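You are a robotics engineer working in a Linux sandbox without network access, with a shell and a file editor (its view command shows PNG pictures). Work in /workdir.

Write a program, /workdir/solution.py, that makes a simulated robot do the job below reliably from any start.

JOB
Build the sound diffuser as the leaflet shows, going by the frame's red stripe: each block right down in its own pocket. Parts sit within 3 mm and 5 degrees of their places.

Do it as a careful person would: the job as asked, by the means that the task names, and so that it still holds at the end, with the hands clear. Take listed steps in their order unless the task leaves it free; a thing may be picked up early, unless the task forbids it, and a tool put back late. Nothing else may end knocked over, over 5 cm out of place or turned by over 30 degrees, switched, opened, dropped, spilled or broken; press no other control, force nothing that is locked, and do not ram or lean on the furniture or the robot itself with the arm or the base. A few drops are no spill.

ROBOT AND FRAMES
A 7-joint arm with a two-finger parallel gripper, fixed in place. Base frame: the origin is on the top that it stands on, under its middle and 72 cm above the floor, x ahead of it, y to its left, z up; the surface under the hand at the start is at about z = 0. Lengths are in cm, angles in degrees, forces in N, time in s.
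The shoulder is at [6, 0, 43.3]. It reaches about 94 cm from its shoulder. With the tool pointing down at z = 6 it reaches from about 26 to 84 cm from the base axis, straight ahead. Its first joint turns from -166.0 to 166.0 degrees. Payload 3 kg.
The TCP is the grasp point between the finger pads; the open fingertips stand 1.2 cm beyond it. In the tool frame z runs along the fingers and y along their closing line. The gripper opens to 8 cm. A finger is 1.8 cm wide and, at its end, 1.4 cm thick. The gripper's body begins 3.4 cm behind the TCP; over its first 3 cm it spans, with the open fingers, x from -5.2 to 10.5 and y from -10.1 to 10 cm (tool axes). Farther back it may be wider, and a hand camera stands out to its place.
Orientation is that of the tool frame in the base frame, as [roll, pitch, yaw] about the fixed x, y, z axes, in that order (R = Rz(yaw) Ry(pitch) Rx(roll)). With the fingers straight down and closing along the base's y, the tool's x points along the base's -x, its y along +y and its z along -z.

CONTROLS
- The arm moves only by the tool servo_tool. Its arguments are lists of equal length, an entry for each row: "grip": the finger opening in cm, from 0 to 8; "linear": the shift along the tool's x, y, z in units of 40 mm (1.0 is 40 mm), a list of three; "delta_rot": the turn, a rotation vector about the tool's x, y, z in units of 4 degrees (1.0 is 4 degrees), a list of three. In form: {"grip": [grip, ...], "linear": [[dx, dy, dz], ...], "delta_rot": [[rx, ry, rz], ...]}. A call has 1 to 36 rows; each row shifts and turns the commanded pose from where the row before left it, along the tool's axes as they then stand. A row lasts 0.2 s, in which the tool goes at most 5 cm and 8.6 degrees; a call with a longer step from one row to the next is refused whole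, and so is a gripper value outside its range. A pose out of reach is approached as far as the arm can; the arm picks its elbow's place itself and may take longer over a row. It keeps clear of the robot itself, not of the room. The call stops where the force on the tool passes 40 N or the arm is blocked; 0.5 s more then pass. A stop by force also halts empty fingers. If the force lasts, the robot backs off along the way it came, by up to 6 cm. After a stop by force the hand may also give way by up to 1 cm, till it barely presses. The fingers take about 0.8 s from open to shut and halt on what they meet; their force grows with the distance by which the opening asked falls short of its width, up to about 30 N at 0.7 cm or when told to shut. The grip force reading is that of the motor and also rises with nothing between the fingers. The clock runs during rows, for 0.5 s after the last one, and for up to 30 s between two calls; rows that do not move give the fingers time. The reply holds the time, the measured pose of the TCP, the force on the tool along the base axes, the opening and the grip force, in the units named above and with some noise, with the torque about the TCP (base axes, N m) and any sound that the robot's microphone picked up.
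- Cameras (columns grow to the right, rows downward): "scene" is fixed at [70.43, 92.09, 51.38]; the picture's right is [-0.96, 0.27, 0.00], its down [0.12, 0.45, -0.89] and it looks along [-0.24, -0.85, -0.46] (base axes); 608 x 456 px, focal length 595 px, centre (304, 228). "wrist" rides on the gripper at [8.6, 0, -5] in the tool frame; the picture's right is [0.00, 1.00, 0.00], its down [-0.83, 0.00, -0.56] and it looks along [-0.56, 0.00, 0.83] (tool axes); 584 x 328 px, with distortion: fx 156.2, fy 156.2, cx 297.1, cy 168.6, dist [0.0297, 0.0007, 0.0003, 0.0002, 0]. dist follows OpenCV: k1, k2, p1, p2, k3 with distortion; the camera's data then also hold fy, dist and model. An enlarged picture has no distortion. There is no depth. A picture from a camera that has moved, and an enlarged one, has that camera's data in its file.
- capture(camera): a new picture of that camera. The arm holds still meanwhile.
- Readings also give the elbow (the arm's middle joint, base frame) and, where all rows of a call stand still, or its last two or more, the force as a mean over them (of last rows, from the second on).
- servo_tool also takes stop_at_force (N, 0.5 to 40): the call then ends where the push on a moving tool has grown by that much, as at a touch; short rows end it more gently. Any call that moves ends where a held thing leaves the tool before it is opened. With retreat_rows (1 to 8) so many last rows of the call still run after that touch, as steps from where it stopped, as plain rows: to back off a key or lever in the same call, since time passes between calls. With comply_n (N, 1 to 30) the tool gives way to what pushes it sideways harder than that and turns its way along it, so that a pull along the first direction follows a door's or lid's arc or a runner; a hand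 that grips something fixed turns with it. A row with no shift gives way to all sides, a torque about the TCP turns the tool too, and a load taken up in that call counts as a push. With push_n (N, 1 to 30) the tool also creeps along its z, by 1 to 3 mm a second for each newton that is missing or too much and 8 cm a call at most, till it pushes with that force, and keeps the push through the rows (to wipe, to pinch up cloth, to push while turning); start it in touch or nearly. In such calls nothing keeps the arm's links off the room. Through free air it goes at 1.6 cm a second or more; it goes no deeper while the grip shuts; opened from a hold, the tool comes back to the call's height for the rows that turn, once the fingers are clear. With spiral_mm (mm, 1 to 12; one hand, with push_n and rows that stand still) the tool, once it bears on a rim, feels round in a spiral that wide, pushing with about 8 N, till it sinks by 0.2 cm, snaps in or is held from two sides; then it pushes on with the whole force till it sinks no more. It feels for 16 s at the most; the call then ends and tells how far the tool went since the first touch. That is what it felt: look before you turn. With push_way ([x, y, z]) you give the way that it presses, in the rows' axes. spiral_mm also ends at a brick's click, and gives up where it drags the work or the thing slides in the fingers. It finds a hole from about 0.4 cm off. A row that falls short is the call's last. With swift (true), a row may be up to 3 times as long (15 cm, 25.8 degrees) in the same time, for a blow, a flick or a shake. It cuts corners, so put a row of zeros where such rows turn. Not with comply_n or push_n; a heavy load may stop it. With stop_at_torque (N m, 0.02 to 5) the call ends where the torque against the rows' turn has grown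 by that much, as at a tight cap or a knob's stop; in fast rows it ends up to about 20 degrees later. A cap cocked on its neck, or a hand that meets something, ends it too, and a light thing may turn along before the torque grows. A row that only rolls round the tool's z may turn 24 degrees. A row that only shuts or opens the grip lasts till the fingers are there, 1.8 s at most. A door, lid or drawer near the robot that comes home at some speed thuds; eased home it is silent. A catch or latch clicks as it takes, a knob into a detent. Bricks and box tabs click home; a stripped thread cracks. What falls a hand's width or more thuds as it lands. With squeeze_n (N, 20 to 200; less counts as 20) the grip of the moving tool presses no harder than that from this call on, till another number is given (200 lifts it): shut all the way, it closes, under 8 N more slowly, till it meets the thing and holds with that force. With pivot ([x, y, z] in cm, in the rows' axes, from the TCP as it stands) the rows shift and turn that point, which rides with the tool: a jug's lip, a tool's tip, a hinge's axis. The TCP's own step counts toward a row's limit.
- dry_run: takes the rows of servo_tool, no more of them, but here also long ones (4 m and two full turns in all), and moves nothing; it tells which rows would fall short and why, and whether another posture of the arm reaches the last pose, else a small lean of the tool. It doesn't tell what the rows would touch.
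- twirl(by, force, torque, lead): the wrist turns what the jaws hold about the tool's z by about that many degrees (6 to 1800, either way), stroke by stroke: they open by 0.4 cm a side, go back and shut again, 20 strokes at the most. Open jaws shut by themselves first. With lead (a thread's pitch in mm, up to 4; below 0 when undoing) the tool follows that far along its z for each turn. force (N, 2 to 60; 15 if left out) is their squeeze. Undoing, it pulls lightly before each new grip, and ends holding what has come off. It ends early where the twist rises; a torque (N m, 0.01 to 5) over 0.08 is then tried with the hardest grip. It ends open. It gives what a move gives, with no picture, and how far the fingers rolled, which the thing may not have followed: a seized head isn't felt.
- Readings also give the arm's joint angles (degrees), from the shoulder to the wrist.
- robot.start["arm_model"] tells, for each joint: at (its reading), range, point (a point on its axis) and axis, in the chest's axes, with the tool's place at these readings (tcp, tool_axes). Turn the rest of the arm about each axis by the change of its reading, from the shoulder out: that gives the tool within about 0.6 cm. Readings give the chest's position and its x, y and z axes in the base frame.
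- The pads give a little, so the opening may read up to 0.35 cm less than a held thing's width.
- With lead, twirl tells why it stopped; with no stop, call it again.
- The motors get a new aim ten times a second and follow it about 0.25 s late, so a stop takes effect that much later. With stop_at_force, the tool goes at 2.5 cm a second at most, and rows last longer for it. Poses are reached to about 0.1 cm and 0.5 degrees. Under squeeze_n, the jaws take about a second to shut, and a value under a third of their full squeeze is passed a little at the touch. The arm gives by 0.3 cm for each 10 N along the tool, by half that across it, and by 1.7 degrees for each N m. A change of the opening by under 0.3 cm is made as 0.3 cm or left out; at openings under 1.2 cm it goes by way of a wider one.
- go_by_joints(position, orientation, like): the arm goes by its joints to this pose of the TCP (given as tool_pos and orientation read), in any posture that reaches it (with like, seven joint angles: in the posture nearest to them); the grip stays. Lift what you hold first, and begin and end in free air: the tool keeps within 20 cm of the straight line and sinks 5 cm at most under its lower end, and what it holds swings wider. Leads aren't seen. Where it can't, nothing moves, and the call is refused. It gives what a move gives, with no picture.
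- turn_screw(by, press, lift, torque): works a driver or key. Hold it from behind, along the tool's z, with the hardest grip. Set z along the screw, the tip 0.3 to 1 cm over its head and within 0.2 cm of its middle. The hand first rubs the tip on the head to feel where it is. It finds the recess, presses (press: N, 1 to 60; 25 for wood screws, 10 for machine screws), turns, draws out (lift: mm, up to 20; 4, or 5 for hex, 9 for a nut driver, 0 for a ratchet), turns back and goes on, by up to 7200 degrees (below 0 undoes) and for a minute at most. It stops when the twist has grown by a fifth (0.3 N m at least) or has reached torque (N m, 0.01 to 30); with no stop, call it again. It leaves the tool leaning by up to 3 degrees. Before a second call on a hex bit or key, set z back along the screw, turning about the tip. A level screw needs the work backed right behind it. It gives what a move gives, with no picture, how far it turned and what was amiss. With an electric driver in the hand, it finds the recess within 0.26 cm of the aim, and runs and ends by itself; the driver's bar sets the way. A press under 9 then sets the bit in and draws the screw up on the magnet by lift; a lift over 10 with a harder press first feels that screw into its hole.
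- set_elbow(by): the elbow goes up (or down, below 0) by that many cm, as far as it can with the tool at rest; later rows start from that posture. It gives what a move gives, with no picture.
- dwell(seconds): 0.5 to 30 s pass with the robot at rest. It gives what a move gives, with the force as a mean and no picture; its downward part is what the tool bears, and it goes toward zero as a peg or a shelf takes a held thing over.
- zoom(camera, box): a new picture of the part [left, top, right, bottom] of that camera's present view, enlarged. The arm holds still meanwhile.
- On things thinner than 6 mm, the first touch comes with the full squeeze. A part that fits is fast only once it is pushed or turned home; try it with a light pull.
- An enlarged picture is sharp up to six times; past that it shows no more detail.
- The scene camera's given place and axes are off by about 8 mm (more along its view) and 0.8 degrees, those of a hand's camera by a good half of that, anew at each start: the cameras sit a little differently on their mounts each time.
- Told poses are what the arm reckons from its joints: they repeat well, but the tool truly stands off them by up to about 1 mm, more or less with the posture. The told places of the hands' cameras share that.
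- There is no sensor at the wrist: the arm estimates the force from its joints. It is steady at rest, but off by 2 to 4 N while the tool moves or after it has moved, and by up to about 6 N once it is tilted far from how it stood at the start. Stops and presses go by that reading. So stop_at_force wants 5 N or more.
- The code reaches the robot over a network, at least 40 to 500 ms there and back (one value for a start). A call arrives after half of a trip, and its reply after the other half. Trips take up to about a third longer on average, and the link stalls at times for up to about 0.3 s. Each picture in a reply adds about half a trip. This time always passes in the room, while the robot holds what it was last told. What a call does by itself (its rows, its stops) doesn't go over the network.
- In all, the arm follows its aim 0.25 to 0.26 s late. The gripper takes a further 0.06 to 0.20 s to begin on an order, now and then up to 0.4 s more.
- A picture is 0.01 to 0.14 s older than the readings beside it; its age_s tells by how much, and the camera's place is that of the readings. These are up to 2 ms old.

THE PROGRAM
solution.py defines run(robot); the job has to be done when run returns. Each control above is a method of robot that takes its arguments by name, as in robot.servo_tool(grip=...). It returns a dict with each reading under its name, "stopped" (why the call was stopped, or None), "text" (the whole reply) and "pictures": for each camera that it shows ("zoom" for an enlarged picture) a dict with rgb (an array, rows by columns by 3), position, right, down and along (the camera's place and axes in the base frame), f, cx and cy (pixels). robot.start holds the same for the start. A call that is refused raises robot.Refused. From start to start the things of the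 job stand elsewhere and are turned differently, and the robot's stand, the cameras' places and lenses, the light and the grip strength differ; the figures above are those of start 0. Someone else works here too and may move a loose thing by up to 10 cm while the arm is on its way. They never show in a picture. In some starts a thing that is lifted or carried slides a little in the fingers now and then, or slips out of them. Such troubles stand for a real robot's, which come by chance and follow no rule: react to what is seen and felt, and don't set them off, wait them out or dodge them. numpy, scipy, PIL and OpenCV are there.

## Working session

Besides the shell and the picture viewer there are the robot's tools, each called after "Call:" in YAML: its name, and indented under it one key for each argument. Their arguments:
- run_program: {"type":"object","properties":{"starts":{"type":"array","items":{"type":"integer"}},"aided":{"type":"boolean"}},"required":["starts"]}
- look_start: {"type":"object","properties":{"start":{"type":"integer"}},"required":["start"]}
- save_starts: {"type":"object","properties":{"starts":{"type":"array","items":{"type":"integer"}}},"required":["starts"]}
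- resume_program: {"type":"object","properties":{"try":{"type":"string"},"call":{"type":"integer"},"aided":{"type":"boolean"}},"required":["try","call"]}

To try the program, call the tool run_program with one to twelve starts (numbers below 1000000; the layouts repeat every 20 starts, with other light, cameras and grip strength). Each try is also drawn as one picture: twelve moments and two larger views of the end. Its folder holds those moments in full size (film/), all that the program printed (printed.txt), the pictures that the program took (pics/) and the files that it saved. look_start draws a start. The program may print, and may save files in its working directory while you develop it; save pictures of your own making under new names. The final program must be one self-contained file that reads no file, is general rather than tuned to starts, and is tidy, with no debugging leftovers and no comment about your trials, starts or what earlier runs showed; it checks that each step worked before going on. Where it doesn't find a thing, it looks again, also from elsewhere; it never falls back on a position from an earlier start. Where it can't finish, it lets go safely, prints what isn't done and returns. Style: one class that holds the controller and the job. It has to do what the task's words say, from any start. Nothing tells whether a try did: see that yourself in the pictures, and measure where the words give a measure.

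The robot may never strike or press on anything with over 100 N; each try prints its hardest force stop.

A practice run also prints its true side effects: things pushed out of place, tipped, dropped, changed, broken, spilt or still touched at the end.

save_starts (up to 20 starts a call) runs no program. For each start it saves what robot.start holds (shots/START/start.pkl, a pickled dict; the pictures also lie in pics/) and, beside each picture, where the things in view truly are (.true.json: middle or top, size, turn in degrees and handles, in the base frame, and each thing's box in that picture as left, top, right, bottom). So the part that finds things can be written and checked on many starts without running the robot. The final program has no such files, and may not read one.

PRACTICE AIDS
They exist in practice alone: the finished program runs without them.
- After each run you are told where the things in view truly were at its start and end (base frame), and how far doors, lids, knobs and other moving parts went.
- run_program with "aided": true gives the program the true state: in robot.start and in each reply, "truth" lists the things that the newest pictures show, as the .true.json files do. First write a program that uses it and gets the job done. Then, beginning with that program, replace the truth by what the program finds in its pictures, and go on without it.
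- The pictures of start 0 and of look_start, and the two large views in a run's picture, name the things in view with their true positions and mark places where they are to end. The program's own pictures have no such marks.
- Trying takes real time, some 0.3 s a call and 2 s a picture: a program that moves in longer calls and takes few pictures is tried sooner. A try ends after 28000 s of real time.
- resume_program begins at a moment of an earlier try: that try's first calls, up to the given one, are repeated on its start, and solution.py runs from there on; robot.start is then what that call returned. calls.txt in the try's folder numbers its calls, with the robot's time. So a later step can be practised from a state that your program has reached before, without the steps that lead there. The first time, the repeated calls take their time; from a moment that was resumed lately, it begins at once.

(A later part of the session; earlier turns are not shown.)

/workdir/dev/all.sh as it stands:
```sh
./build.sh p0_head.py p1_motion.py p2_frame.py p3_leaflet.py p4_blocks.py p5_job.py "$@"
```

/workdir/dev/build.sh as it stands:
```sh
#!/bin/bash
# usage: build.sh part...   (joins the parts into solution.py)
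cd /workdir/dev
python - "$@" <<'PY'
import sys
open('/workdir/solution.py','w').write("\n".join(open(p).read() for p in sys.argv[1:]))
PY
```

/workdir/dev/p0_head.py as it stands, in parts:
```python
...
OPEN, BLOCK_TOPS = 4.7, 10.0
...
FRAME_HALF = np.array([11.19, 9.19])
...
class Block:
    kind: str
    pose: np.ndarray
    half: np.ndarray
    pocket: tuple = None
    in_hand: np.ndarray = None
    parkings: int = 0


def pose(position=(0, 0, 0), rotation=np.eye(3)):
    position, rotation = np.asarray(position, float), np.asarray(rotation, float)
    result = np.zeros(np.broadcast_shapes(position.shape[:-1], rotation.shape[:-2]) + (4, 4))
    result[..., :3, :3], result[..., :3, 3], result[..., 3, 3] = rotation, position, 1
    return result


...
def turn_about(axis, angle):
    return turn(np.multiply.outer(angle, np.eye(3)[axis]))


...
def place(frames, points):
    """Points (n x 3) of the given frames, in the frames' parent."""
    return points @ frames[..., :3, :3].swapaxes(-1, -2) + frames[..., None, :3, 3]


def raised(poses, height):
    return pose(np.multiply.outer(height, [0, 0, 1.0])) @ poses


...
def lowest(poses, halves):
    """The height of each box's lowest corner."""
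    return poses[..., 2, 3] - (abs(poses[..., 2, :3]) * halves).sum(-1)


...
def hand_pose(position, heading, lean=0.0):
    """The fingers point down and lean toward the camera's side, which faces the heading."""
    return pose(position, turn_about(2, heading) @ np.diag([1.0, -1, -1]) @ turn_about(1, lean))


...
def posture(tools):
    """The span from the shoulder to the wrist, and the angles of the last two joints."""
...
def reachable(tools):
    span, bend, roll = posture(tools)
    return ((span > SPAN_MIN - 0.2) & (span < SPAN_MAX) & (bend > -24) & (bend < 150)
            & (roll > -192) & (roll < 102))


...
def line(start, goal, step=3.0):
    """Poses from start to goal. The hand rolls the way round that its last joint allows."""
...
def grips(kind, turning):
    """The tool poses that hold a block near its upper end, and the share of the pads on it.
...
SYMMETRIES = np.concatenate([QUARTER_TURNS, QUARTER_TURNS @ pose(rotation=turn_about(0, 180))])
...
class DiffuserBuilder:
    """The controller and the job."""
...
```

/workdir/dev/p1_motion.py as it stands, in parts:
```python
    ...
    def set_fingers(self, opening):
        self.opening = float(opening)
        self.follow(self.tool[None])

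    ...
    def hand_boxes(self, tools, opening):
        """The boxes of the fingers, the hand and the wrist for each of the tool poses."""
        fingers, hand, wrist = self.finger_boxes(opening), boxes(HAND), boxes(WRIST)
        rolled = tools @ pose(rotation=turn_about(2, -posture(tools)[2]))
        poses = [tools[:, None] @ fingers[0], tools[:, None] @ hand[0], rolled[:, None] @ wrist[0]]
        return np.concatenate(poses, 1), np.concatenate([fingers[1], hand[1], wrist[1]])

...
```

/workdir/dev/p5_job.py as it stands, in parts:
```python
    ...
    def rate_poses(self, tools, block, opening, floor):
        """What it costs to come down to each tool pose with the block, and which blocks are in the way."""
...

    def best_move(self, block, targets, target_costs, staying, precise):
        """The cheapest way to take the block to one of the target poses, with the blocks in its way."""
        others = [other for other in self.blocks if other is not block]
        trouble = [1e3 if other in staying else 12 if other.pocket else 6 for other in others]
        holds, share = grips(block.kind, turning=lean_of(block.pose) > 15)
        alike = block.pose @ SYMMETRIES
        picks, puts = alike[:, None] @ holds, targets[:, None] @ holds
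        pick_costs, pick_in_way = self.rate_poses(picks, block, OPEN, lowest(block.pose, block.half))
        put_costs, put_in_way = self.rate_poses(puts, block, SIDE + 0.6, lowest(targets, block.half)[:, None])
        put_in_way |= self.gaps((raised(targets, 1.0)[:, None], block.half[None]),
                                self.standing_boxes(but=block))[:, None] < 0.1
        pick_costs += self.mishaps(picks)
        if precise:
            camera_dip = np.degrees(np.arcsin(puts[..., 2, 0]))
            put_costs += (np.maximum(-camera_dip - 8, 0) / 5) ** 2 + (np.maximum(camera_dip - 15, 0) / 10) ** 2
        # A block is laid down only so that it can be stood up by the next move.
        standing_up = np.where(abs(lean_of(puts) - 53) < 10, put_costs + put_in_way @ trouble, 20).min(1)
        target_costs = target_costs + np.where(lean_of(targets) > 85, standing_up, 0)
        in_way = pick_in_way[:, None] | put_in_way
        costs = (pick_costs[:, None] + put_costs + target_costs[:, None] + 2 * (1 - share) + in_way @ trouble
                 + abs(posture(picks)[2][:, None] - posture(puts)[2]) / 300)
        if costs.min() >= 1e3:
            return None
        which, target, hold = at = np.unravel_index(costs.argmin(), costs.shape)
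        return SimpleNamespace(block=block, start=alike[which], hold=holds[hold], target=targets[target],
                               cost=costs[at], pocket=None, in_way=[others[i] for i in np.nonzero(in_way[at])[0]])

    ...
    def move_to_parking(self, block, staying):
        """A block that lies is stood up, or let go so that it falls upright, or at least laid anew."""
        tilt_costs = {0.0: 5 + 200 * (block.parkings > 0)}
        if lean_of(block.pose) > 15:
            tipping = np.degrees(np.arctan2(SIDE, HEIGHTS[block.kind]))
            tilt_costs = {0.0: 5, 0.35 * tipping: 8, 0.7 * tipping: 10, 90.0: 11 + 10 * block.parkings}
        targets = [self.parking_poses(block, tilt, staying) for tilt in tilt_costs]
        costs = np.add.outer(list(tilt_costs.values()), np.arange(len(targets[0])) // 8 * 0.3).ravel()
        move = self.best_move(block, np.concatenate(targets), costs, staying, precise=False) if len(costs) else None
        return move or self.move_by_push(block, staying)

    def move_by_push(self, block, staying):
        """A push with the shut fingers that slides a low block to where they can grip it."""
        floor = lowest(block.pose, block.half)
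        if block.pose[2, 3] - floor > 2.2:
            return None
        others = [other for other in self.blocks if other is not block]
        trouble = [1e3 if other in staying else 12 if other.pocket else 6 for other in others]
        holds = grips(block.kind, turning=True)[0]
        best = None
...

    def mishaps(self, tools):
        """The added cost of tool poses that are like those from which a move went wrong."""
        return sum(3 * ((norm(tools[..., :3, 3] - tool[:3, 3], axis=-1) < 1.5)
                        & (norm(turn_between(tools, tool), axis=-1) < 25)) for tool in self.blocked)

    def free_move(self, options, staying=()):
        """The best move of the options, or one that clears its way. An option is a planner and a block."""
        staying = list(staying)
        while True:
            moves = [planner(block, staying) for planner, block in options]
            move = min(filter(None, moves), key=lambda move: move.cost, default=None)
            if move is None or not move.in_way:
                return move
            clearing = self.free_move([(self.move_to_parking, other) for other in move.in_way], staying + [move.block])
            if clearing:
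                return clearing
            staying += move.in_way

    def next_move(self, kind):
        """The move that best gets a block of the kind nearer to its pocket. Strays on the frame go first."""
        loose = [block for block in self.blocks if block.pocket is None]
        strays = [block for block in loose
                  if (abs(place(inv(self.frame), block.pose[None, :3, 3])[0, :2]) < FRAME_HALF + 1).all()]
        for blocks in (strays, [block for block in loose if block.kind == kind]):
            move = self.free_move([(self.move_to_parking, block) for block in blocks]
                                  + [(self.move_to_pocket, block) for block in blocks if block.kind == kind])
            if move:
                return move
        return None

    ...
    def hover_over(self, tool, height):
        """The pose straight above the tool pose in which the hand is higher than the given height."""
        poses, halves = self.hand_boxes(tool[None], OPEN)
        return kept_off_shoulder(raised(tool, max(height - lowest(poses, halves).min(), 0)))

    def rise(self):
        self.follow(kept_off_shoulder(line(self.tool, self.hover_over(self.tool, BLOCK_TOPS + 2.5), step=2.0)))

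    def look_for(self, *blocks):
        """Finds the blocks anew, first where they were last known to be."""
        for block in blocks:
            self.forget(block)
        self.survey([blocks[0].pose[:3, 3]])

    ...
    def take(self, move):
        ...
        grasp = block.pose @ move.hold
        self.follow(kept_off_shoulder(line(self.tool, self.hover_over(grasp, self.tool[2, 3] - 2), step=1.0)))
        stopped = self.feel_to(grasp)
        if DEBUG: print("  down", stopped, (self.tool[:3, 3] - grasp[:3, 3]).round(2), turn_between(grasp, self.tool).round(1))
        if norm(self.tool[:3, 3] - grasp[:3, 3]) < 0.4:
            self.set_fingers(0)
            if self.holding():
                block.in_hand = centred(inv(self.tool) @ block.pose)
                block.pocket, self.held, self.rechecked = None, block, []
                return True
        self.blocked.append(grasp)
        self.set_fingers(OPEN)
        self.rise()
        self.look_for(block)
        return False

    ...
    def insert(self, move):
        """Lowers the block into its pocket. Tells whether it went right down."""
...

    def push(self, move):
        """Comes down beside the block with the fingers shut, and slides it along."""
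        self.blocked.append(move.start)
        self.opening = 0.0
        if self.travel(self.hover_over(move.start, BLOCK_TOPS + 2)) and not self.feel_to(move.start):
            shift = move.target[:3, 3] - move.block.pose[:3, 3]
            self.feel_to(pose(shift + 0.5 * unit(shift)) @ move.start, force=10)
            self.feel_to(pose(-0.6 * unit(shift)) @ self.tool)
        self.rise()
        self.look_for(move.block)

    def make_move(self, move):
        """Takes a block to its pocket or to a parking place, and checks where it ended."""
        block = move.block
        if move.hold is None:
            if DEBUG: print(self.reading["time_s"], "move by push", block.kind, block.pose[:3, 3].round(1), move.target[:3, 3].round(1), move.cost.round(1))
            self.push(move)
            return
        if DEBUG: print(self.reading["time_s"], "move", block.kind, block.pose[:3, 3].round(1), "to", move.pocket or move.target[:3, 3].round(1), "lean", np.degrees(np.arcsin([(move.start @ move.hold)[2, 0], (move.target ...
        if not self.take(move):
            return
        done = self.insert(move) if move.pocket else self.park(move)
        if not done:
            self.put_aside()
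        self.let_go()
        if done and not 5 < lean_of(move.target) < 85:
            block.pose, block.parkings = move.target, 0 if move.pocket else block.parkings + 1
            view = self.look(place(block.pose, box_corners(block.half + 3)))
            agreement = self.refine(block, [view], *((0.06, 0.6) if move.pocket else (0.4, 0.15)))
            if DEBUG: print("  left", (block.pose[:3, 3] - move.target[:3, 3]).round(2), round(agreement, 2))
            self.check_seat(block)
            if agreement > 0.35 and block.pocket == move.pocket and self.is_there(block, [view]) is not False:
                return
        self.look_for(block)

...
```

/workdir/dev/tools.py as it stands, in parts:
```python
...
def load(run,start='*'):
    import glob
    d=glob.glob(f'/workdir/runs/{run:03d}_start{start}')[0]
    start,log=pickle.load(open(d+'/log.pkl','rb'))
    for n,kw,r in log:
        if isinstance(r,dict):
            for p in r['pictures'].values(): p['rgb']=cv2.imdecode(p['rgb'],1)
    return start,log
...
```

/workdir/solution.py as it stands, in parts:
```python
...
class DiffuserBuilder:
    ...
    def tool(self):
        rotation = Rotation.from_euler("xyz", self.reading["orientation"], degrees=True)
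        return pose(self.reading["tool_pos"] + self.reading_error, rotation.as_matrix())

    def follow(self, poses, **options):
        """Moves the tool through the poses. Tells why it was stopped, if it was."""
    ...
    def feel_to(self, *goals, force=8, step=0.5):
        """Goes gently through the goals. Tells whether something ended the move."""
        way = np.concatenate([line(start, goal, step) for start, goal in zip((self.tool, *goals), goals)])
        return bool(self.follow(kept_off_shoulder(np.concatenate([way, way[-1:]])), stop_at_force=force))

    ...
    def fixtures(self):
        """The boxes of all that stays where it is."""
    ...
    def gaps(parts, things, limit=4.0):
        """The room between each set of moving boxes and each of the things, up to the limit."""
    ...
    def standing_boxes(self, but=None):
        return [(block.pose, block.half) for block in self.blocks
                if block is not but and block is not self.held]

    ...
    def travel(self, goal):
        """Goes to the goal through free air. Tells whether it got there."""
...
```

```bash
cd /workdir/dev && cat test_drop.py show.py t_drag.py common.py; ls /tmp/*.pkl; ls ../runs 2>/dev/null | tail; ls ..
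```

```text
from common import *
import time,copy,os
if not os.path.exists('/tmp/j0.pkl'):
    j0,V=prepared(3); pickle.dump((j0.frame,j0.leaflet,j0.plan),open('/tmp/j0.pkl','wb'))
F,L,PLAN=pickle.load(open('/tmp/j0.pkl','rb'))
def fresh(s):
    j=DiffuserBuilder(SimpleNamespace(start={})); sh=-3.54 if s%20 in (0,1,9,15) else 0
    j.frame=pose((sh,sh,0))@F; j.leaflet=(pose((sh,sh,0))@L[0],L[1]); j.plan=PLAN
    j.blocks=[Block(k,truth_pose(k,p,a),block_half(k)) for k,p,a in truth(s)]
    spots = place(j.frame, flat_grid(np.arange(-34, 35, 2.0), np.arange(-25, -16, 2.0), -TABLE_DEPTH)); j.parking=np.array([*spots[abs(norm(spots[..., :2], axis=-1) - 57) < 18],*[b.pose[:3,3]-(0,0,b.half[2]) for b in j.blocks if lean_of(b.pose)<1 and norm(b.pose[:2,3])<75]])
    return j
def gap(j,b,P): return j.gaps((P[None,None],b.half[None]),j.standing_boxes(but=b)+j.fixtures()).min()
def drop(j,b,at,rng,spread=5):
    for _ in range(300):
        R=turn_about(2,rng.uniform(0,360))@turn_about(1,90*(rng.random()<{'cream':.35,'orange':.7,'teal':.8,'brown':.85}[b.kind]))
        xy=at[:2]+rng.normal(size=2)*spread; loc=place(inv(j.frame),np.array([[*xy,0]]))[0]
        z=3.12 if (abs(loc[:2])<FRAME_HALF).all() else 1.22 if -11.3<loc[1]<20.6 and abs(loc[0])<38 else 0
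        P=pose((*xy,z+abs(R[2])@b.half),R)
        if gap(j,b,P)>0 and loc[1]>-35 and loc[0]>-42: break
    if rng.random()<.6:   # slide up to a neighbour
        near=min((o for o in j.blocks if o is not b),key=lambda o:norm(o.pose[:2,3]-P[:2,3]))
        d=unit((near.pose[:3,3]-P[:3,3])*(1,1,0))
        if norm(near.pose[:2,3]-P[:2,3])<9 and z<3:
            while gap(j,b,pose(.1*d)@P)>0 and norm(near.pose[:2,3]-P[:2,3])>1: P=pose(.1*d)@P
    b.pose,b.pocket,b.parkings=P,None,0
def apply(j,m):
    b=m.block
    if m.hold is None: b.pose=m.target; j.blocked.append(m.start); return
    b.pose=m.target; b.pocket=m.pocket; l=lean_of(m.target)
    if 5<l<85:
        x=m.target[:3,1]; b.pose=pose((*m.target[:2,3],b.half[2]),np.column_stack([np.cross(x,(0,0,1)),x,(0,0,1)]))
    b.parkings=0 if m.pocket or 5<l<85 else b.parkings+1
def name(m):
    if m.hold is None: return f'PUSH{m.block.kind[0]}{m.block.pose[:2,3].round()}{m.target[:2,3].round()}:{m.cost:.0f}'
    a,b=m.start@m.hold,m.target@m.hold
    return f"{m.block.kind[0]}({m.block.pose[0,3]:.0f},{m.block.pose[1,3]:.0f}){'L' if lean_of(m.block.pose)>45 else ''}{'>' if m.pocket else 'P'}{lean_of(m.target):.0f}|{np.degrees(np.arcsin(a[2,0])):.0f}/{np.degrees(np.arcsin(b[2,0])):.0f}:{m.cost:.1f}"
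if __name__=='__main__':
  for seed in range(int(sys.argv[1]),int(sys.argv[2])):
    rng=np.random.default_rng(seed); j=fresh(seed%20); t=time.time(); out=[]; drops=0; p=float(sys.argv[3])
    for n in range(70):
        kinds=[k for k in KINDS if k in map(j.plan.get,j.empty_pockets())]
        if not kinds: break
        m=j.next_move(kinds[0])
        if m is None:
            out.append('STUCK'); pickle.dump(j.__dict__,open(f'/tmp/stuck{seed}.pkl','wb')); break
        out.append(name(m))
        if rng.random()<p and drops<8 and m.hold is not None:
            drops+=1; out[-1]+='!'; u=rng.random()**3
            at=m.block.pose[:3,3]*(1-u)+u*m.target[:3,3]; drop(j,m.block,at,rng)
            near=[o for o in j.blocks if o is not m.block and not o.pocket and o.kind!='cream' and norm(o.pose[:2,3]-at[:2])<7]
            if near and rng.random()<.3: o=near[rng.integers(len(near))]; drop(j,o,o.pose[:3,3],rng,4); out[-1]+='!'
        else: apply(j,m)
    print(seed,len(out),'drops',drops,round(time.time()-t),'s',sum('PUSH' in o for o in out),'pushes',' '.join(out if len(sys.argv)>4 else out[-6:] if kinds else []),flush=True)
from test_drop import *
def draw(j,S=7):
    im=np.full((int(75*S),int(110*S),3),60,np.uint8)
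    to=lambda P: np.int32((place(inv(j.frame),P)[:,:2]*(1,-1)+(55,38))*S)
    for p in to(j.parking): cv2.circle(im,tuple(map(int,p)),1,(120,120,120))
    for box,half in j.fixtures(): cv2.polylines(im,[cv2.convexHull(to(place(box,box_corners(half))))],True,(255,255,255))
    for b in j.blocks:
        h=cv2.convexHull(to(place(b.pose,box_corners(b.half))))
        cv2.fillConvexPoly(im,h,[255*c for c in INKS[b.kind]]); cv2.polylines(im,[h],True,(0,0,0) if lean_of(b.pose)<10 else (255,0,255))
    return im
if __name__=='__main__':
  ims=[]
  for seed in sys.argv[1:]:
    j=DiffuserBuilder(SimpleNamespace(start={})); j.__dict__.update(pickle.load(open(f'/tmp/stuck{seed}.pkl','rb')))
    kind=[k for k in KINDS if k in map(j.plan.get,j.empty_pockets())][0]
    nm=lambda b:f"{b.kind}{b.pose[:3,3].round(1)}{'L' if lean_of(b.pose)>10 else ''}"
    im=draw(j,5.5)
    for b in j.blocks:
        if b.kind==kind and not b.pocket:
            p=np.int32((place(inv(j.frame),b.pose[None,:3,3])[0,:2]*(1,-1)+(55,38))*5.5); cv2.circle(im,tuple(map(int,p)),30,(0,255,0))
            for f in (j.move_to_parking,j.move_to_pocket):
                m=f(b,[]); print(seed,nm(b),m and (round(m.cost,1),[nm(o) for o in m.in_way]))
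    cv2.putText(im,seed,(5,20),0,.7,(255,255,0)); ims.append(im)
  tools.save(tools.tile(ims,2))


def _build(self):
    first_view = self.find_frame()
    self.read_leaflet()
    self.calibrate([first_view])
    self.survey()
    self.find_parking()
    block = min((b for b in self.blocks if b.kind == "brown"), key=lambda b: b.pose[1, 3])
    targets = self.parking_poses(block, 33.0)[:8]
    self.make_move(self.best_move(block, targets, np.zeros(8), [], False))
    for mode, lean, across in (("n", 0, 1), ("n", 45, 1), ("p", 45, 1), ("n", 0, 0), ("n", -45, 1), ("p", 0, 1), ("n", 25, 0)):
        block = min((b for b in self.blocks if b.kind == "brown"), key=lambda b: norm(b.pose[:3, 3] - targets[0, :3, 3]))
        before = block.pose.copy()
        way = unit(block.pose[:3, 2] * (1, 1, 0))
        if across:
            way = np.cross(way, (0, 0, 1))
        goal = place(self.frame, np.array([[0, -22, 0.0]]))[0] - block.pose[:3, 3]
        way = way * np.sign(way @ goal)
        top = 2 * block.pose[2, 3] - lowest(block.pose, block.half)
        bearing = np.degrees(np.arctan2(block.pose[1, 3], block.pose[0, 3] - 6))
        heading = bearing + (180 if lean <= 0 else 100)
        tool = hand_pose((*(block.pose[:2, 3] - 0.6 * way[:2]), top), heading, lean)
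        tool = tool @ pose((0.92 * np.sign(tool[2, 0]) * (lean != 0), 0, -1.2))
        self.opening = 0.0
        print("try", mode, lean, across, reachable(tool), self.travel(self.hover_over(tool, 12)))
        touched = self.feel_to(raised(tool, 1.0), raised(tool, -0.8), force=5, step=0.3)
        print("  touched", touched, (self.tool - tool)[:3, 3].round(2), self.reading["ft_force"])
        if mode == "n":
            why = self.follow(line(self.tool, pose(5 * way) @ self.tool, 0.5), push_n=8, push_way=(-self.tool[2, :3]).tolist())
        else:
            low = raised(self.tool, -0.2)
            why = self.follow(np.concatenate([[low] * 3, line(low, pose(5 * way) @ low, 0.5)]))
        print("  dragged", why, (self.tool - tool)[:3, 3].round(2), self.reading["ft_force"], self.reading["text"][:0])
        self.rise()
        self.look_for(block)
        block = self.blocks[-1]
        print("  RESULT", mode, lean, across, (block.pose - before)[:3, 3].round(2), ((block.pose - before)[:3, 3] @ way).round(2), lean_of(block.pose).round())


DiffuserBuilder.build = _build
import sys,json,glob,pickle; sys.path.insert(0,'/workdir')
from solution import *
import tools
def truth(s):
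    out={}
    for f in glob.glob(f'/workdir/shots/{s%20}/pics/*.true.json'):
        d=json.load(open(f)); d=d if isinstance(d,list) else d['things']
        for t in d:
            if 'block' in t['name']: out[tuple(t['centre'])]=t
    res=[(t['name'].split()[0],np.array(t['centre']),t['yaw']) for t in out.values()]
    sh=-3.54 if s%20 in (0,1,9,15) else 0
    for k,p,a in (('brown',(79.3,41.7,5.5),-138),('orange',(39.5,1.8,3.5),-131),('teal',(84.1,36.9,4.5),-135)):
        p=np.array(p)+(sh,sh,0)
        if all(norm(p[:2]-q[:2])>3 for _,q,_ in res): res.append((k,p,a))
    return res
def truth_pose(k,p,a):
    if abs(p[2]-1.2-HEIGHTS[k]/2)>.8: return pose(p,turn_about(2,a)@turn_about(1,90))
    return pose(p,turn_about(2,a))
def prepared(s,run=7):
    "a builder with the frame calibrated from the collected pictures, and all views"
    st,log=tools.load(run,s); S=tools.shots(log); j=DiffuserBuilder(SimpleNamespace(start=st)); V=[]
    for i,p,r in S: j.reading=r; V.append(j.make_view(p))
    c=(53.4,15.9,2.1) if s%20 in (0,1,9,15) else (56.9,19.5,2.1)
    j.frame=pose(c,turn_about(2,-135)); cal=[V[1]]+V[6:11]
    j.frame,ag,_=j.align(j.frame,j.measure_frame,cal,(1,1,2,1e-3,1e-3,3),(1.2,0.9,0.6,0.4,0.25,0.15,0.15),calibrate=True)
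    rim = place(j.frame, flat_grid(np.linspace(-10, 10, 30), (8.4, 8.7), FRAME_TOP).reshape(-1, 3))
    j.white=np.median(np.vstack([sample(v.rgb, j.project(v, rim))[j.in_sight(v, rim)] for v in cal]),axis=0)
    a,b=j.find_plan(V[3]),j.find_plan(V[5]); j.plan=a.plan; j.leaflet=j.leaflet_box(a,b)
    return j,V
class Replay:
    "plays a logged run back to the program; raises Stop at the given call"
    class Refused(Exception): pass
    class Stop(Exception): pass
    def __init__(s,run,start,stop=10**9): s.start,s.log=tools.load(run,start); s.i=0; s.stop=min(stop,len(s.log))
    def __getattr__(s,name):
        def call(**kw):
            if s.i>=s.stop: raise s.Stop
            n,k,r=s.log[s.i]; s.i+=1
            if n!=name: print('diverged at',s.i,n,name); raise s.Stop
            if isinstance(r,str): raise s.Refused(r)
            return r
        return call
def replay(run,start,stop=10**9,module=None):
    import solution
    m=module or solution; m.DEBUG=False
    r=Replay(run,start,stop); j=m.DiffuserBuilder(r)
    try: j.build()
    except (r.Stop,m.Unfinished) as e: print('ended',r.i,repr(e))
    m.DEBUG=True
    return j,r
def overlay(j,v,box,half,im=None,col=(0,255,0),scale=1):
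    im=np.uint8(np.clip(255*(v.rgb/255)**.6,0,255)).copy() if im is None else im
    a,f,s=BLOCK_EDGES
    for t in np.linspace(-1,1,9):
        for p in j.project(v,place(box,(f+s+t*a)*half)):
            if (p>0).all() and (p<v.size-1).all(): im[int(round(p[1])),int(round(p[0]))]=col
    return im
/tmp/cases.pkl
/tmp/j0.pkl
/tmp/state15.pkl
/tmp/stuck0.pkl
/tmp/stuck14.pkl
/tmp/stuck15.pkl
/tmp/stuck19.pkl
/tmp/stuck3.pkl
/tmp/stuck6.pkl
/tmp/world18.pkl
/tmp/world3.pkl
007_start8
007_start9
008_start3
009_start18
009_start3
010_start1
010_start15
010_start3
010_start4
011_start1
dev
pics
runs
shots
solution.py
start0
```

```bash
cd /workdir/dev && python - <<'E'
import re
s=open('p5_job.py').read()
a=s.index("    def move_by_push("); b=s.index("    def mishaps(")
s=s[:a]+'''    def move_by_drag(self, block, staying):
        """A drag by its top, with the fingers shut, that brings a block to where they can grip it."""
        others, trouble = self.troubles(block, staying)
        floor = lowest(block.pose, block.half)
        top = block.pose[:3, 3] + (0, 0, 1 / (abs(block.pose[2, :3]) / block.half).max())
        heading, lean = np.array(list(product(np.arange(0, 360, 30.0), (-50, -25, 0, 25, 50)))).T
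        tips = hand_pose(top, heading, lean) @ pose(np.outer(np.sign(lean), (0.9, 0, 0)) - (0, 0, 1.2))
        holds = grips(block.kind, turning=True)[0]
        best = None
        for angle, length in product(range(0, 360, 45), (4.0, 8.0, 12.0)):
            way = (self.frame[:3, :3] @ turn_about(2, angle))[:, 0]
            slide = pose(np.outer(np.arange(0, length + 1, 2), way))
            path, tools = slide @ block.pose, pose(-0.6 * way) @ tips
            room = self.gaps((raised(path, 0.3)[:, None], block.half[None]),
                             self.standing_boxes(but=block) + self.fixtures())
            hit = room.min(0) < np.minimum(room[0], 0) - 0.2
            if hit[len(others):].any():
                continue
            costs, in_way = self.rate_poses(slide @ tools[:, None], block, 0.0, floor)
            in_way = in_way.any(1) | hit[:len(others)]
            grip_costs, grip_in_way = self.rate_poses((path[-1] @ SYMMETRIES)[:, None] @ holds, block, OPEN, floor)
            costs = (20 + costs.max(1) + in_way @ trouble + length / 3 + self.mishaps(tools)
                     + min((grip_costs + grip_in_way @ trouble).min(), 100)
                     + norm(path[-1, :2, 3] - self.frame[:2, 3]) / 3)
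            index = costs.argmin()
            if costs[index] < (best.cost if best else 1e3):
                best = SimpleNamespace(block=block, start=tools[index], hold=None, target=path[-1], cost=costs[index],
                                       pocket=None, in_way=[others[i] for i in np.nonzero(in_way[index])[0]])
        return best

'''+s[b:]
s=s.replace("self.move_by_push(block, staying)","self.move_by_drag(block, staying)")
s=s.replace('''    def best_move(self, block, targets, target_costs, staying, precise):
        """The cheapest way to take the block to one of the target poses, with the blocks in its way."""
        others = [other for other in self.blocks if other is not block]
        trouble = [1e3 if other in staying else 12 if other.pocket else 6 for other in others]
''','''    def troubles(self, block, staying):
        """The other blocks, and what it costs to take each of them out of the way."""
        others = [other for other in self.blocks if other is not block]
        return others, [1e3 if other in staying else 12 if other.pocket else 6 for other in others]

    def best_move(self, block, targets, target_costs, staying, precise):
        """The cheapest way to take the block to one of the target poses, with the blocks in its way."""
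        others, trouble = self.troubles(block, staying)
''')
a=s.index("    def push(self, move):"); b=s.index("    def make_move(")
s=s[:a]+'''    def drag(self, move):
        """Comes down on the block with the fingers shut, and slides it along under a light press."""
        self.blocked.append(move.start)
        self.opening = 0.0
        if (self.travel(self.hover_over(move.start, BLOCK_TOPS + 2))
                and self.feel_to(raised(move.start, 1.0), raised(move.start, -0.8), force=5, step=0.3)
                and abs(self.tool[2, 3] - move.start[2, 3]) < 1.0):
            shift = move.target[:3, 3] - move.block.pose[:3, 3]
            self.follow(line(self.tool, pose(shift) @ self.tool, step=0.5),
                        push_n=8, push_way=(-self.tool[2, :3]).tolist())
            move.block.pose = move.target
        self.rise()
        self.look_for(move.block)

'''+s[b:]
s=s.replace('"move by push"','"move by drag"').replace("self.push(move)","self.drag(move)")
s=s.replace('''            if clearing:
                return clearing
''','''            if clearing:
                move.block.urgent |= clearing.block.pocket is not None
                return clearing
''')
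s=s.replace('''        """The move that best gets a block of the kind nearer to its pocket. Strays on the frame go first."""
        loose = [block for block in self.blocks if block.pocket is None]
        strays = [block for block in loose
                  if (abs(place(inv(self.frame), block.pose[None, :3, 3])[0, :2]) < FRAME_HALF + 1).all()]
''','''        """The move that best gets a block of the kind nearer to its pocket.

        Strays on the frame go first, and so do blocks for whose sake a pocket was emptied.
        """
        loose = [block for block in self.blocks if block.pocket is None]
        strays = [block for block in loose if block.urgent
                  or (abs(place(inv(self.frame), block.pose[None, :3, 3])[0, :2]) < FRAME_HALF + 1).all()]
''')
s=s.replace("block.pocket, self.held, self.rechecked = None, block, []","block.pocket, block.urgent, self.held, self.rechecked = None, False, block, []")
open('p5_job.py','w').write(s)
s=open('p0_head.py').read()
s=s.replace("    parkings: int = 0\n","    parkings: int = 0\n    urgent: bool = False\n")
open('p0_head.py','w').write(s)
s=open('test_drop.py').read()
s=s.replace("    b.pose=m.target; b.pocket=m.pocket;","    b.urgent=False; b.pose=m.target; b.pocket=m.pocket;").replace("b.pose,b.pocket,b.parkings=P,None,0","b.pose,b.pocket,b.parkings,b.urgent=P,None,0,False")
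open('test_drop.py','w').write(s)
E
tail -22 p0_head.py; ./all.sh rec.py; python - <<'E'
import sys; sys.path.insert(0,'/workdir')
from solution import *
print(hand_pose((0,0,0),0,25)[2,0])
E
(timeout 560 python test_drop.py 0 10 0.3 > /tmp/d0.txt 2>&1 &  timeout 560 python test_drop.py 10 20 0.3 > /tmp/d1.txt 2>&1; wait); cat /tmp/d0.txt /tmp/d1.txt
```

```text
class DiffuserBuilder:
    """The controller and the job."""

    def __init__(self, robot):
        self.robot = robot
        self.reading = robot.start
        self.opening = 8.0
        self.mount_error = np.eye(4)
        self.reading_error = np.zeros(3)
        self.white = np.ones(3)
        self.frame = None
        self.leaflet = None
        self.plan = {}
        self.blocks = []
        self.held = None
        self.parking = None
        self.blocked = []
        self.rechecked = []
        self.random = np.random.default_rng(0)

0.42261826174069944
0 36 drops 8 45 s 0 pushes 
1 40 drops 8 62 s 0 pushes 
2 44 drops 8 84 s 1 pushes 
3 43 drops 8 67 s 0 pushes 
4 45 drops 8 55 s 0 pushes 
5 39 drops 8 61 s 0 pushes 
6 38 drops 8 58 s 0 pushes t(38,36)>0|-0/-0:1.0 b(53,40)>0|-0/-0:0.0 b(40,-13)>0|0/-0:0.4 b(74,46)P0|-20/-20:6.9 b(53,40)>0|-0/-0:0.1 STUCK
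7 39 drops 8 61 s 0 pushes 
10 48 drops 8 70 s 0 pushes 
11 40 drops 8 68 s 1 pushes 
12 37 drops 8 43 s 0 pushes 
13 36 drops 8 55 s 0 pushes 
14 40 drops 8 56 s 1 pushes 
15 41 drops 8 64 s 1 pushes 
16 40 drops 8 58 s 0 pushes 
17 40 drops 8 99 s 0 pushes 
```

```bash
cd /workdir/dev && (timeout 500 python test_drop.py 8 10 0.3 > /tmp/d0.txt 2>&1 &  timeout 500 python test_drop.py 18 20 0.3 > /tmp/d1.txt 2>&1; wait); cat /tmp/d0.txt /tmp/d1.txt; python show.py 6
```

```text
8 44 drops 8 110 s 1 pushes 
9 41 drops 8 54 s 0 pushes 
18 44 drops 8 92 s 0 pushes 
19 43 drops 8 60 s 0 pushes 
6 brown[79.  46.2  2.9]L None
6 brown[79.  46.2  2.9]L None
```

View /workdir/dev/z.png

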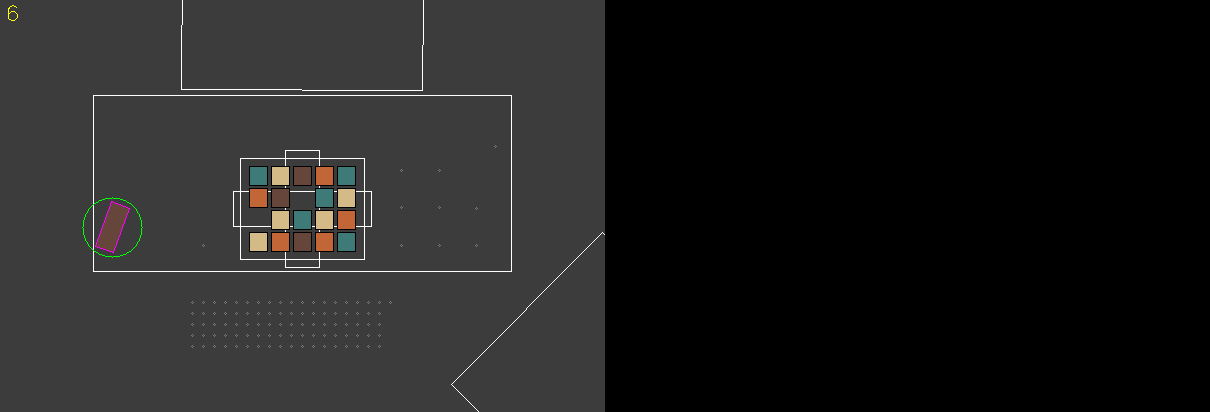

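```bash
cd /workdir/dev && python - <<'E'
from test_drop import *
j=DiffuserBuilder(SimpleNamespace(start={})); j.__dict__.update(pickle.load(open('/tmp/stuck6.pkl','rb')))
b=[b for b in j.blocks if not b.pocket][0]
top=b.pose[:3,3]+(0,0,1.7)
for lean in (-62,-55,-50,-40,-25,25,40,50,55,62):
    h=np.arange(0,360,30.); l=np.full(12,float(lean))
    t=hand_pose(top,h,l)@pose(np.outer(np.sign(l),(0.9,0,0))-(0,0,1.2))
    sp,be,ro=posture(t); c,w=j.rate_poses(t,b,0.,1.2); P,H=j.hand_boxes(t,0.)
    i=sp.argmin(); print(lean,h[i],sp[i].round(1),be[i].round(),ro[i].round(),reachable(t).sum(),c.min().round(1),lowest(P,H).min(1)[i].round(1))
E
```

```text
-62 240.0 71.2 6.0 -86.0 2 inf -1.4
-55 240.0 71.3 9.0 -72.0 1 inf -0.3
-50 210.0 71.5 -3.0 8.0 0 inf 0.6
-40 210.0 71.6 11.0 5.0 0 inf 2.4
-25 210.0 73.5 35.0 3.0 0 inf 4.6
25 30.0 73.5 35.0 -177.0 0 inf 4.6
40 30.0 71.6 11.0 -175.0 0 inf 4.6
50 30.0 71.5 -3.0 -172.0 0 inf 4.6
55 60.0 71.3 9.0 108.0 0 inf 4.2
62 60.0 71.2 6.0 94.0 2 2.3 3.4
```

```bash
cd /workdir/dev && python - <<'E'
s=open('p5_job.py').read()
s=s.replace('''        heading, lean = np.array(list(product(np.arange(0, 360, 30.0), (-50, -25, 0, 25, 50)))).T
''','''        heading, lean, ahead = np.array(list(product(range(0, 360, 20), (-45, -25, 0, 25, 45, 60), (-0.6, 0.9)))).T
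''')
s=s.replace("path, tools = slide @ block.pose, pose(-0.6 * way) @ tips","path, tools = slide @ block.pose, pose(np.outer(ahead, way)) @ tips")
s=s.replace("costs = (20 + costs.max(1) + in_way @ trouble + length / 3 + self.mishaps(tools)\n                     + min((grip","costs = (20 + costs.max(1) + in_way @ trouble + 2 * ahead + length / 3 + self.mishaps(tools)\n                     + min((grip")
open('p5_job.py','w').write(s)
E
./all.sh rec.py; time python show.py 6 0 14 15 19
```

```text
6 brown[79.  46.2  2.9]L (np.float64(35.2), [])
6 brown[79.  46.2  2.9]L None
0 brown[74.7 44.9  2.9]L (np.float64(31.4), [])
0 brown[74.7 44.9  2.9]L None
14 brown[76.2 43.6  2.9]L (np.float64(29.9), [])
14 brown[76.2 43.6  2.9]L None
15 orange[20.1  6.1  1.7]L (np.float64(32.7), [])
15 orange[20.1  6.1  1.7]L None
19 teal[85.3 37.1  4.5] (np.float64(33.4), [])
19 teal[85.3 37.1  4.5] None
real	0m12.051s
user	0m12.018s
sys	0m0.224s
```

```bash
cd /workdir/dev && cat > t_drops.py <<'E'


_follow, _take = DiffuserBuilder.follow, DiffuserBuilder.take


def _take_armed(self, move):
    if not hasattr(self, "dice"):
        self.dice, self.drops = np.random.default_rng(int(self.robot.start["pictures"]["scene"]["rgb"].sum())), 0
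    self.armed = self.dice.random() < 0.25 and self.drops < 6
    return _take(self, move)


def _follow_dropping(self, poses, **options):
    if self.held and self.opening == 0 and not options and len(poses) > 8 and self.armed:
        self.armed, self.drops = False, self.drops + 1
        cut = max(1, int(len(poses) * self.dice.random() ** 1.7))
        if _follow(self, poses[:cut]):
            return self.reading["stopped"]
        print("  FORCED DROP at", self.tool[:3, 3].round(1), self.held.kind)
        self.set_fingers(6)
        self.set_fingers(0)
        return "left the tool"
    return _follow(self, poses, **options)


DiffuserBuilder.follow, DiffuserBuilder.take = _follow_dropping, _take_armed
E
./all.sh t_drops.py rec.py
```

```text
(no output)
```

Call:
run_program:
  starts: [5,6,10,11]

```text
start 5: the program ran to its end; ended at 1288 s after 598 calls; force stops 0; side effects: none; picture: runs/012_start5/film.png
truly, at the start (base frame, cm): teal diffuser block middle [79.3, 22.5, 4.5], turned -140.0 degrees; cream diffuser block middle [44.3, -3.0, 2.5], turned -133.0 degrees; brown diffuser block middle [69.7, 32.1, 5.5], turned -137.0 degrees; orange diffuser block middle [80.3, 31.9, 3.5], turned 4.0 degrees; teal diffuser block middle [69.7, 41.7, 4.5], turned -134.0 degrees; orange diffuser block middle [34.6, -3.0, 3.5], turned -138.0 degrees; brown diffuser block middle [39.5, -7.8, 5.5], turned -131.0 degrees; teal diffuser block middle [44.3, 6.6, 4.5], turned -135.0 degrees; cream diffuser block middle [34.6, 6.6, 2.5], turned -139.0 degrees; brown diffuser block middle [74.5, 46.5, 5.5], turned -132.0 degrees; cream diffuser block middle [74.5, 36.9, 2.5], turned -136.0 degrees; teal diffuser block middle [49.1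, 1.8, 4.5], turned -140.0 degrees; cream diffuser block middle [39.5, 11.5, 2.5], turned -133.0 degrees; orange diffuser block middle [29.8, 1.8, 3.5], turned -137.0 degrees; cream diffuser block middle [74.5, 27.3, 2.5], turned -130.0 degrees; orange diffuser block middle [64.9, 36.9, 3.5], turned -134.0 degrees
truly, at the end (base frame, cm): teal diffuser block middle [55.5, 20.7, 5.4], turned -135.0 degrees; cream diffuser block middle [52.7, 12.3, 3.4], turned -135.0 degrees; brown diffuser block middle [52.7, 23.6, 6.4], turned -135.0 degrees; orange diffuser block middle [55.5, 26.4, 4.4], turned -44.0 degrees; teal diffuser block middle [55.6, 9.4, 5.4], turned -135.0 degrees; orange diffuser block middle [58.4, 12.4, 4.4], turned -135.0 degrees; brown diffuser block middle [61.2, 15.1, 6.4], turned -135.0 degrees; teal diffuser block middle [55.6, 15.2, 5.4], turned -134.0 degrees; cream diffuser block middle [52.7, 17.9, 3.4], turned -135.0 degrees; brown diffuser block middle [61.1, 26.5, 6.4], turned -135.0 degrees; cream diffuser block middle [58.4, 29.3, 3.4], turned -135.0 degrees; teal diffuser block middle [47.1, 17.9, 5.4], turned 135.0 degrees; cream diffuser block middle [58.4, 23.6, 3.4], turned -135.0 degrees; orange diffuser block middle [49.9, 15.1, 4.4], turned -135.0 degrees; cream diffuser block middle [64.0, 18.0, 3.4], turned -135.0 degrees; orange diffuser block middle [49.9, 20.7, 4.4], turned -135.0 degrees
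37 moves, 2 slips, 25 inserts; The diffuser is built.

start 6: the program ran to its end; ended at 1291 s after 611 calls; force stops 0; side effects: none; picture: runs/012_start6/film.png
truly, at the start (base frame, cm): teal diffuser block middle [79.3, 22.5, 4.5], turned -140.0 degrees; cream diffuser block middle [44.3, -3.0, 2.5], turned -133.0 degrees; brown diffuser block middle [69.7, 32.1, 5.5], turned -137.0 degrees; orange diffuser block middle [79.3, 32.1, 3.5], turned -130.0 degrees; teal diffuser block middle [69.7, 41.7, 4.5], turned -134.0 degrees; orange diffuser block middle [34.6, -3.0, 3.5], turned -138.0 degrees; brown diffuser block middle [40.1, -13.4, 5.5], turned -88.0 degrees; teal diffuser block middle [44.3, 6.6, 4.5], turned -135.0 degrees; cream diffuser block middle [34.6, 6.6, 2.5], turned -139.0 degrees; brown diffuser block middle [74.5, 46.5, 5.5], turned -132.0 degrees; cream diffuser block middle [74.5, 36.9, 2.5], turned -136.0 degrees; teal diffuser block middle [49.1, 1.8, 4.5], turned -140.0 degrees; cream diffuser block middle [39.5, 11.5, 2.5], turned -133.0 degrees; orange diffuser block middle [29.8, 1.8, 3.5], turned -137.0 degrees; cream diffuser block middle [74.5, 27.3, 2.5], turned -130.0 degrees; orange diffuser block middle [64.9, 36.9, 3.5], turned -134.0 degrees
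truly, at the end (base frame, cm): teal diffuser block middle [55.5, 9.4, 5.4], turned -135.0 degrees; cream diffuser block middle [52.6, 12.2, 3.4], turned -135.0 degrees; brown diffuser block middle [52.7, 23.6, 6.4], turned -135.0 degrees; orange diffuser block middle [55.4, 26.4, 4.4], turned -134.0 degrees; teal diffuser block middle [55.4, 20.7, 5.4], turned -134.0 degrees; orange diffuser block middle [63.9, 23.5, 4.4], turned -135.0 degrees; brown diffuser block middle [61.1, 20.8, 6.4], turned -44.0 degrees; teal diffuser block middle [66.8, 20.8, 5.4], turned -135.0 degrees; cream diffuser block middle [52.6, 17.9, 3.4], turned -135.0 degrees; brown diffuser block middle [61.1, 26.4, 6.4], turned -135.0 degrees; cream diffuser block middle [58.3, 29.3, 3.4], turned 45.0 degrees; teal diffuser block middle [55.4, 15.1, 5.4], turned -135.0 degrees; cream diffuser block middle [64.0, 17.9, 3.4], turned -135.0 degrees; orange diffuser block middle [49.8, 15.1, 4.4], turned -134.0 degrees; cream diffuser block middle [58.3, 23.6, 3.4], turned -134.0 degrees; orange diffuser block middle [49.8, 20.7, 4.4], turned -135.0 degrees
37 moves, 0 slips, 29 inserts; The diffuser is built.

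start 10: the program ran to its end; ended at 1387 s after 584 calls; force stops 0; side effects: none; picture: runs/012_start10/film.png
truly, at the start (base frame, cm): teal diffuser block middle [79.3, 22.5, 4.5], turned -140.0 degrees; cream diffuser block middle [44.3, -3.0, 2.5], turned -133.0 degrees; brown diffuser block middle [69.7, 32.1, 5.5], turned -137.0 degrees; orange diffuser block middle [79.3, 32.1, 3.5], turned -130.0 degrees; teal diffuser block middle [69.7, 41.7, 4.5], turned -134.0 degrees; orange diffuser block middle [34.6, -3.0, 3.5], turned -138.0 degrees; brown diffuser block middle [39.5, -7.8, 5.5], turned -131.0 degrees; teal diffuser block middle [44.3, 6.6, 4.5], turned -135.0 degrees; cream diffuser block middle [34.6, 6.6, 2.5], turned -139.0 degrees; brown diffuser block middle [74.5, 46.5, 5.5], turned -132.0 degrees; cream diffuser block middle [74.5, 36.9, 2.5], turned -136.0 degrees; teal diffuser block middle [49.1, 1.8, 4.5], turned -140.0 degrees; cream diffuser block middle [39.5, 11.5, 2.5], turned -133.0 degrees; orange diffuser block middle [28.2, 3.6, 3.5], turned -66.0 degrees; cream diffuser block middle [74.5, 27.3, 2.5], turned -130.0 degrees; orange diffuser block middle [64.9, 36.9, 3.5], turned -134.0 degrees
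truly, at the end (base frame, cm): teal diffuser block middle [66.8, 20.9, 5.4], turned -135.0 degrees; cream diffuser block middle [58.3, 23.7, 3.4], turned -135.0 degrees; brown diffuser block middle [52.7, 23.6, 6.4], turned -135.0 degrees; orange diffuser block middle [55.5, 26.5, 4.4], turned -135.0 degrees; teal diffuser block middle [55.5, 20.9, 5.4], turned -135.0 degrees; orange diffuser block middle [63.9, 23.7, 4.4], turned -135.0 degrees; brown diffuser block middle [61.1, 15.2, 6.4], turned -135.0 degrees; teal diffuser block middle [55.5, 9.5, 5.4], turned -135.0 degrees; cream diffuser block middle [64.0, 18.0, 3.4], turned -135.0 degrees; brown diffuser block middle [61.2, 26.5, 6.4], turned 135.0 degrees; cream diffuser block middle [52.6, 12.4, 3.4], turned 135.0 degrees; teal diffuser block middle [55.5, 15.2, 5.4], turned -135.0 degrees; cream diffuser block middle [58.3, 29.4, 3.4], turned -45.0 degrees; orange diffuser block middle [49.9, 20.8, 4.4], turned -45.0 degrees; cream diffuser block middle [52.7, 18.0, 3.4], turned -135.0 degrees; orange diffuser block middle [49.8, 15.2, 4.4], turned -135.0 degrees
37 moves, 0 slips, 25 inserts; The diffuser is built.

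start 11: the program ran to its end; ended at 1335 s after 652 calls; force stops 0; side effects: none; picture: runs/012_start11/film.png
truly, at the start (base frame, cm): teal diffuser block middle [79.3, 22.5, 4.5], turned -140.0 degrees; cream diffuser block middle [44.3, -3.0, 2.5], turned -133.0 degrees; brown diffuser block middle [69.7, 32.1, 5.5], turned -137.0 degrees; orange diffuser block middle [79.3, 32.1, 3.5], turned -130.0 degrees; teal diffuser block middle [69.7, 41.7, 4.5], turned -134.0 degrees; orange diffuser block middle [34.6, -3.0, 3.5], turned -138.0 degrees; brown diffuser block middle [41.1, -9.0, 5.5], turned 98.0 degrees; teal diffuser block middle [44.3, 6.6, 4.5], turned -135.0 degrees; cream diffuser block middle [34.6, 6.6, 2.5], turned -139.0 degrees; brown diffuser block middle [74.5, 46.5, 5.5], turned -132.0 degrees; cream diffuser block middle [74.5, 36.9, 2.5], turned -136.0 degrees; teal diffuser block middle [49.1, 1.8, 4.5], turned -140.0 degrees; cream diffuser block middle [39.5, 11.5, 2.5], turned -133.0 degrees; orange diffuser block middle [29.8, 1.8, 3.5], turned -137.0 degrees; cream diffuser block middle [74.5, 27.3, 2.5], turned -130.0 degrees; orange diffuser block middle [64.9, 36.9, 3.5], turned -134.0 degrees
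truly, at the end (base frame, cm): teal diffuser block middle [66.8, 20.9, 5.4], turned -135.0 degrees; cream diffuser block middle [52.7, 12.4, 3.4], turned -45.0 degrees; brown diffuser block middle [61.2, 20.9, 6.4], turned 135.0 degrees; orange diffuser block middle [64.0, 23.7, 4.4], turned -135.0 degrees; teal diffuser block middle [55.5, 20.9, 5.4], turned -134.0 degrees; orange diffuser block middle [49.9, 15.3, 4.4], turned -135.0 degrees; brown diffuser block middle [52.7, 23.7, 6.4], turned 135.0 degrees; teal diffuser block middle [55.5, 15.3, 5.4], turned -135.0 degrees; cream diffuser block middle [52.7, 18.0, 3.4], turned -135.0 degrees; brown diffuser block middle [61.1, 15.2, 6.4], turned -135.0 degrees; cream diffuser block middle [58.3, 29.4, 3.4], turned -135.0 degrees; teal diffuser block middle [55.5, 9.6, 5.4], turned 135.0 degrees; cream diffuser block middle [58.4, 23.7, 3.4], turned -135.0 degrees; orange diffuser block middle [55.5, 26.5, 4.4], turned -135.0 degrees; cream diffuser block middle [64.0, 18.1, 3.4], turned -135.0 degrees; orange diffuser block middle [49.9, 20.9, 4.4], turned -135.0 degrees
44 moves, 5 slips, 20 inserts; The diffuser is built.
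```

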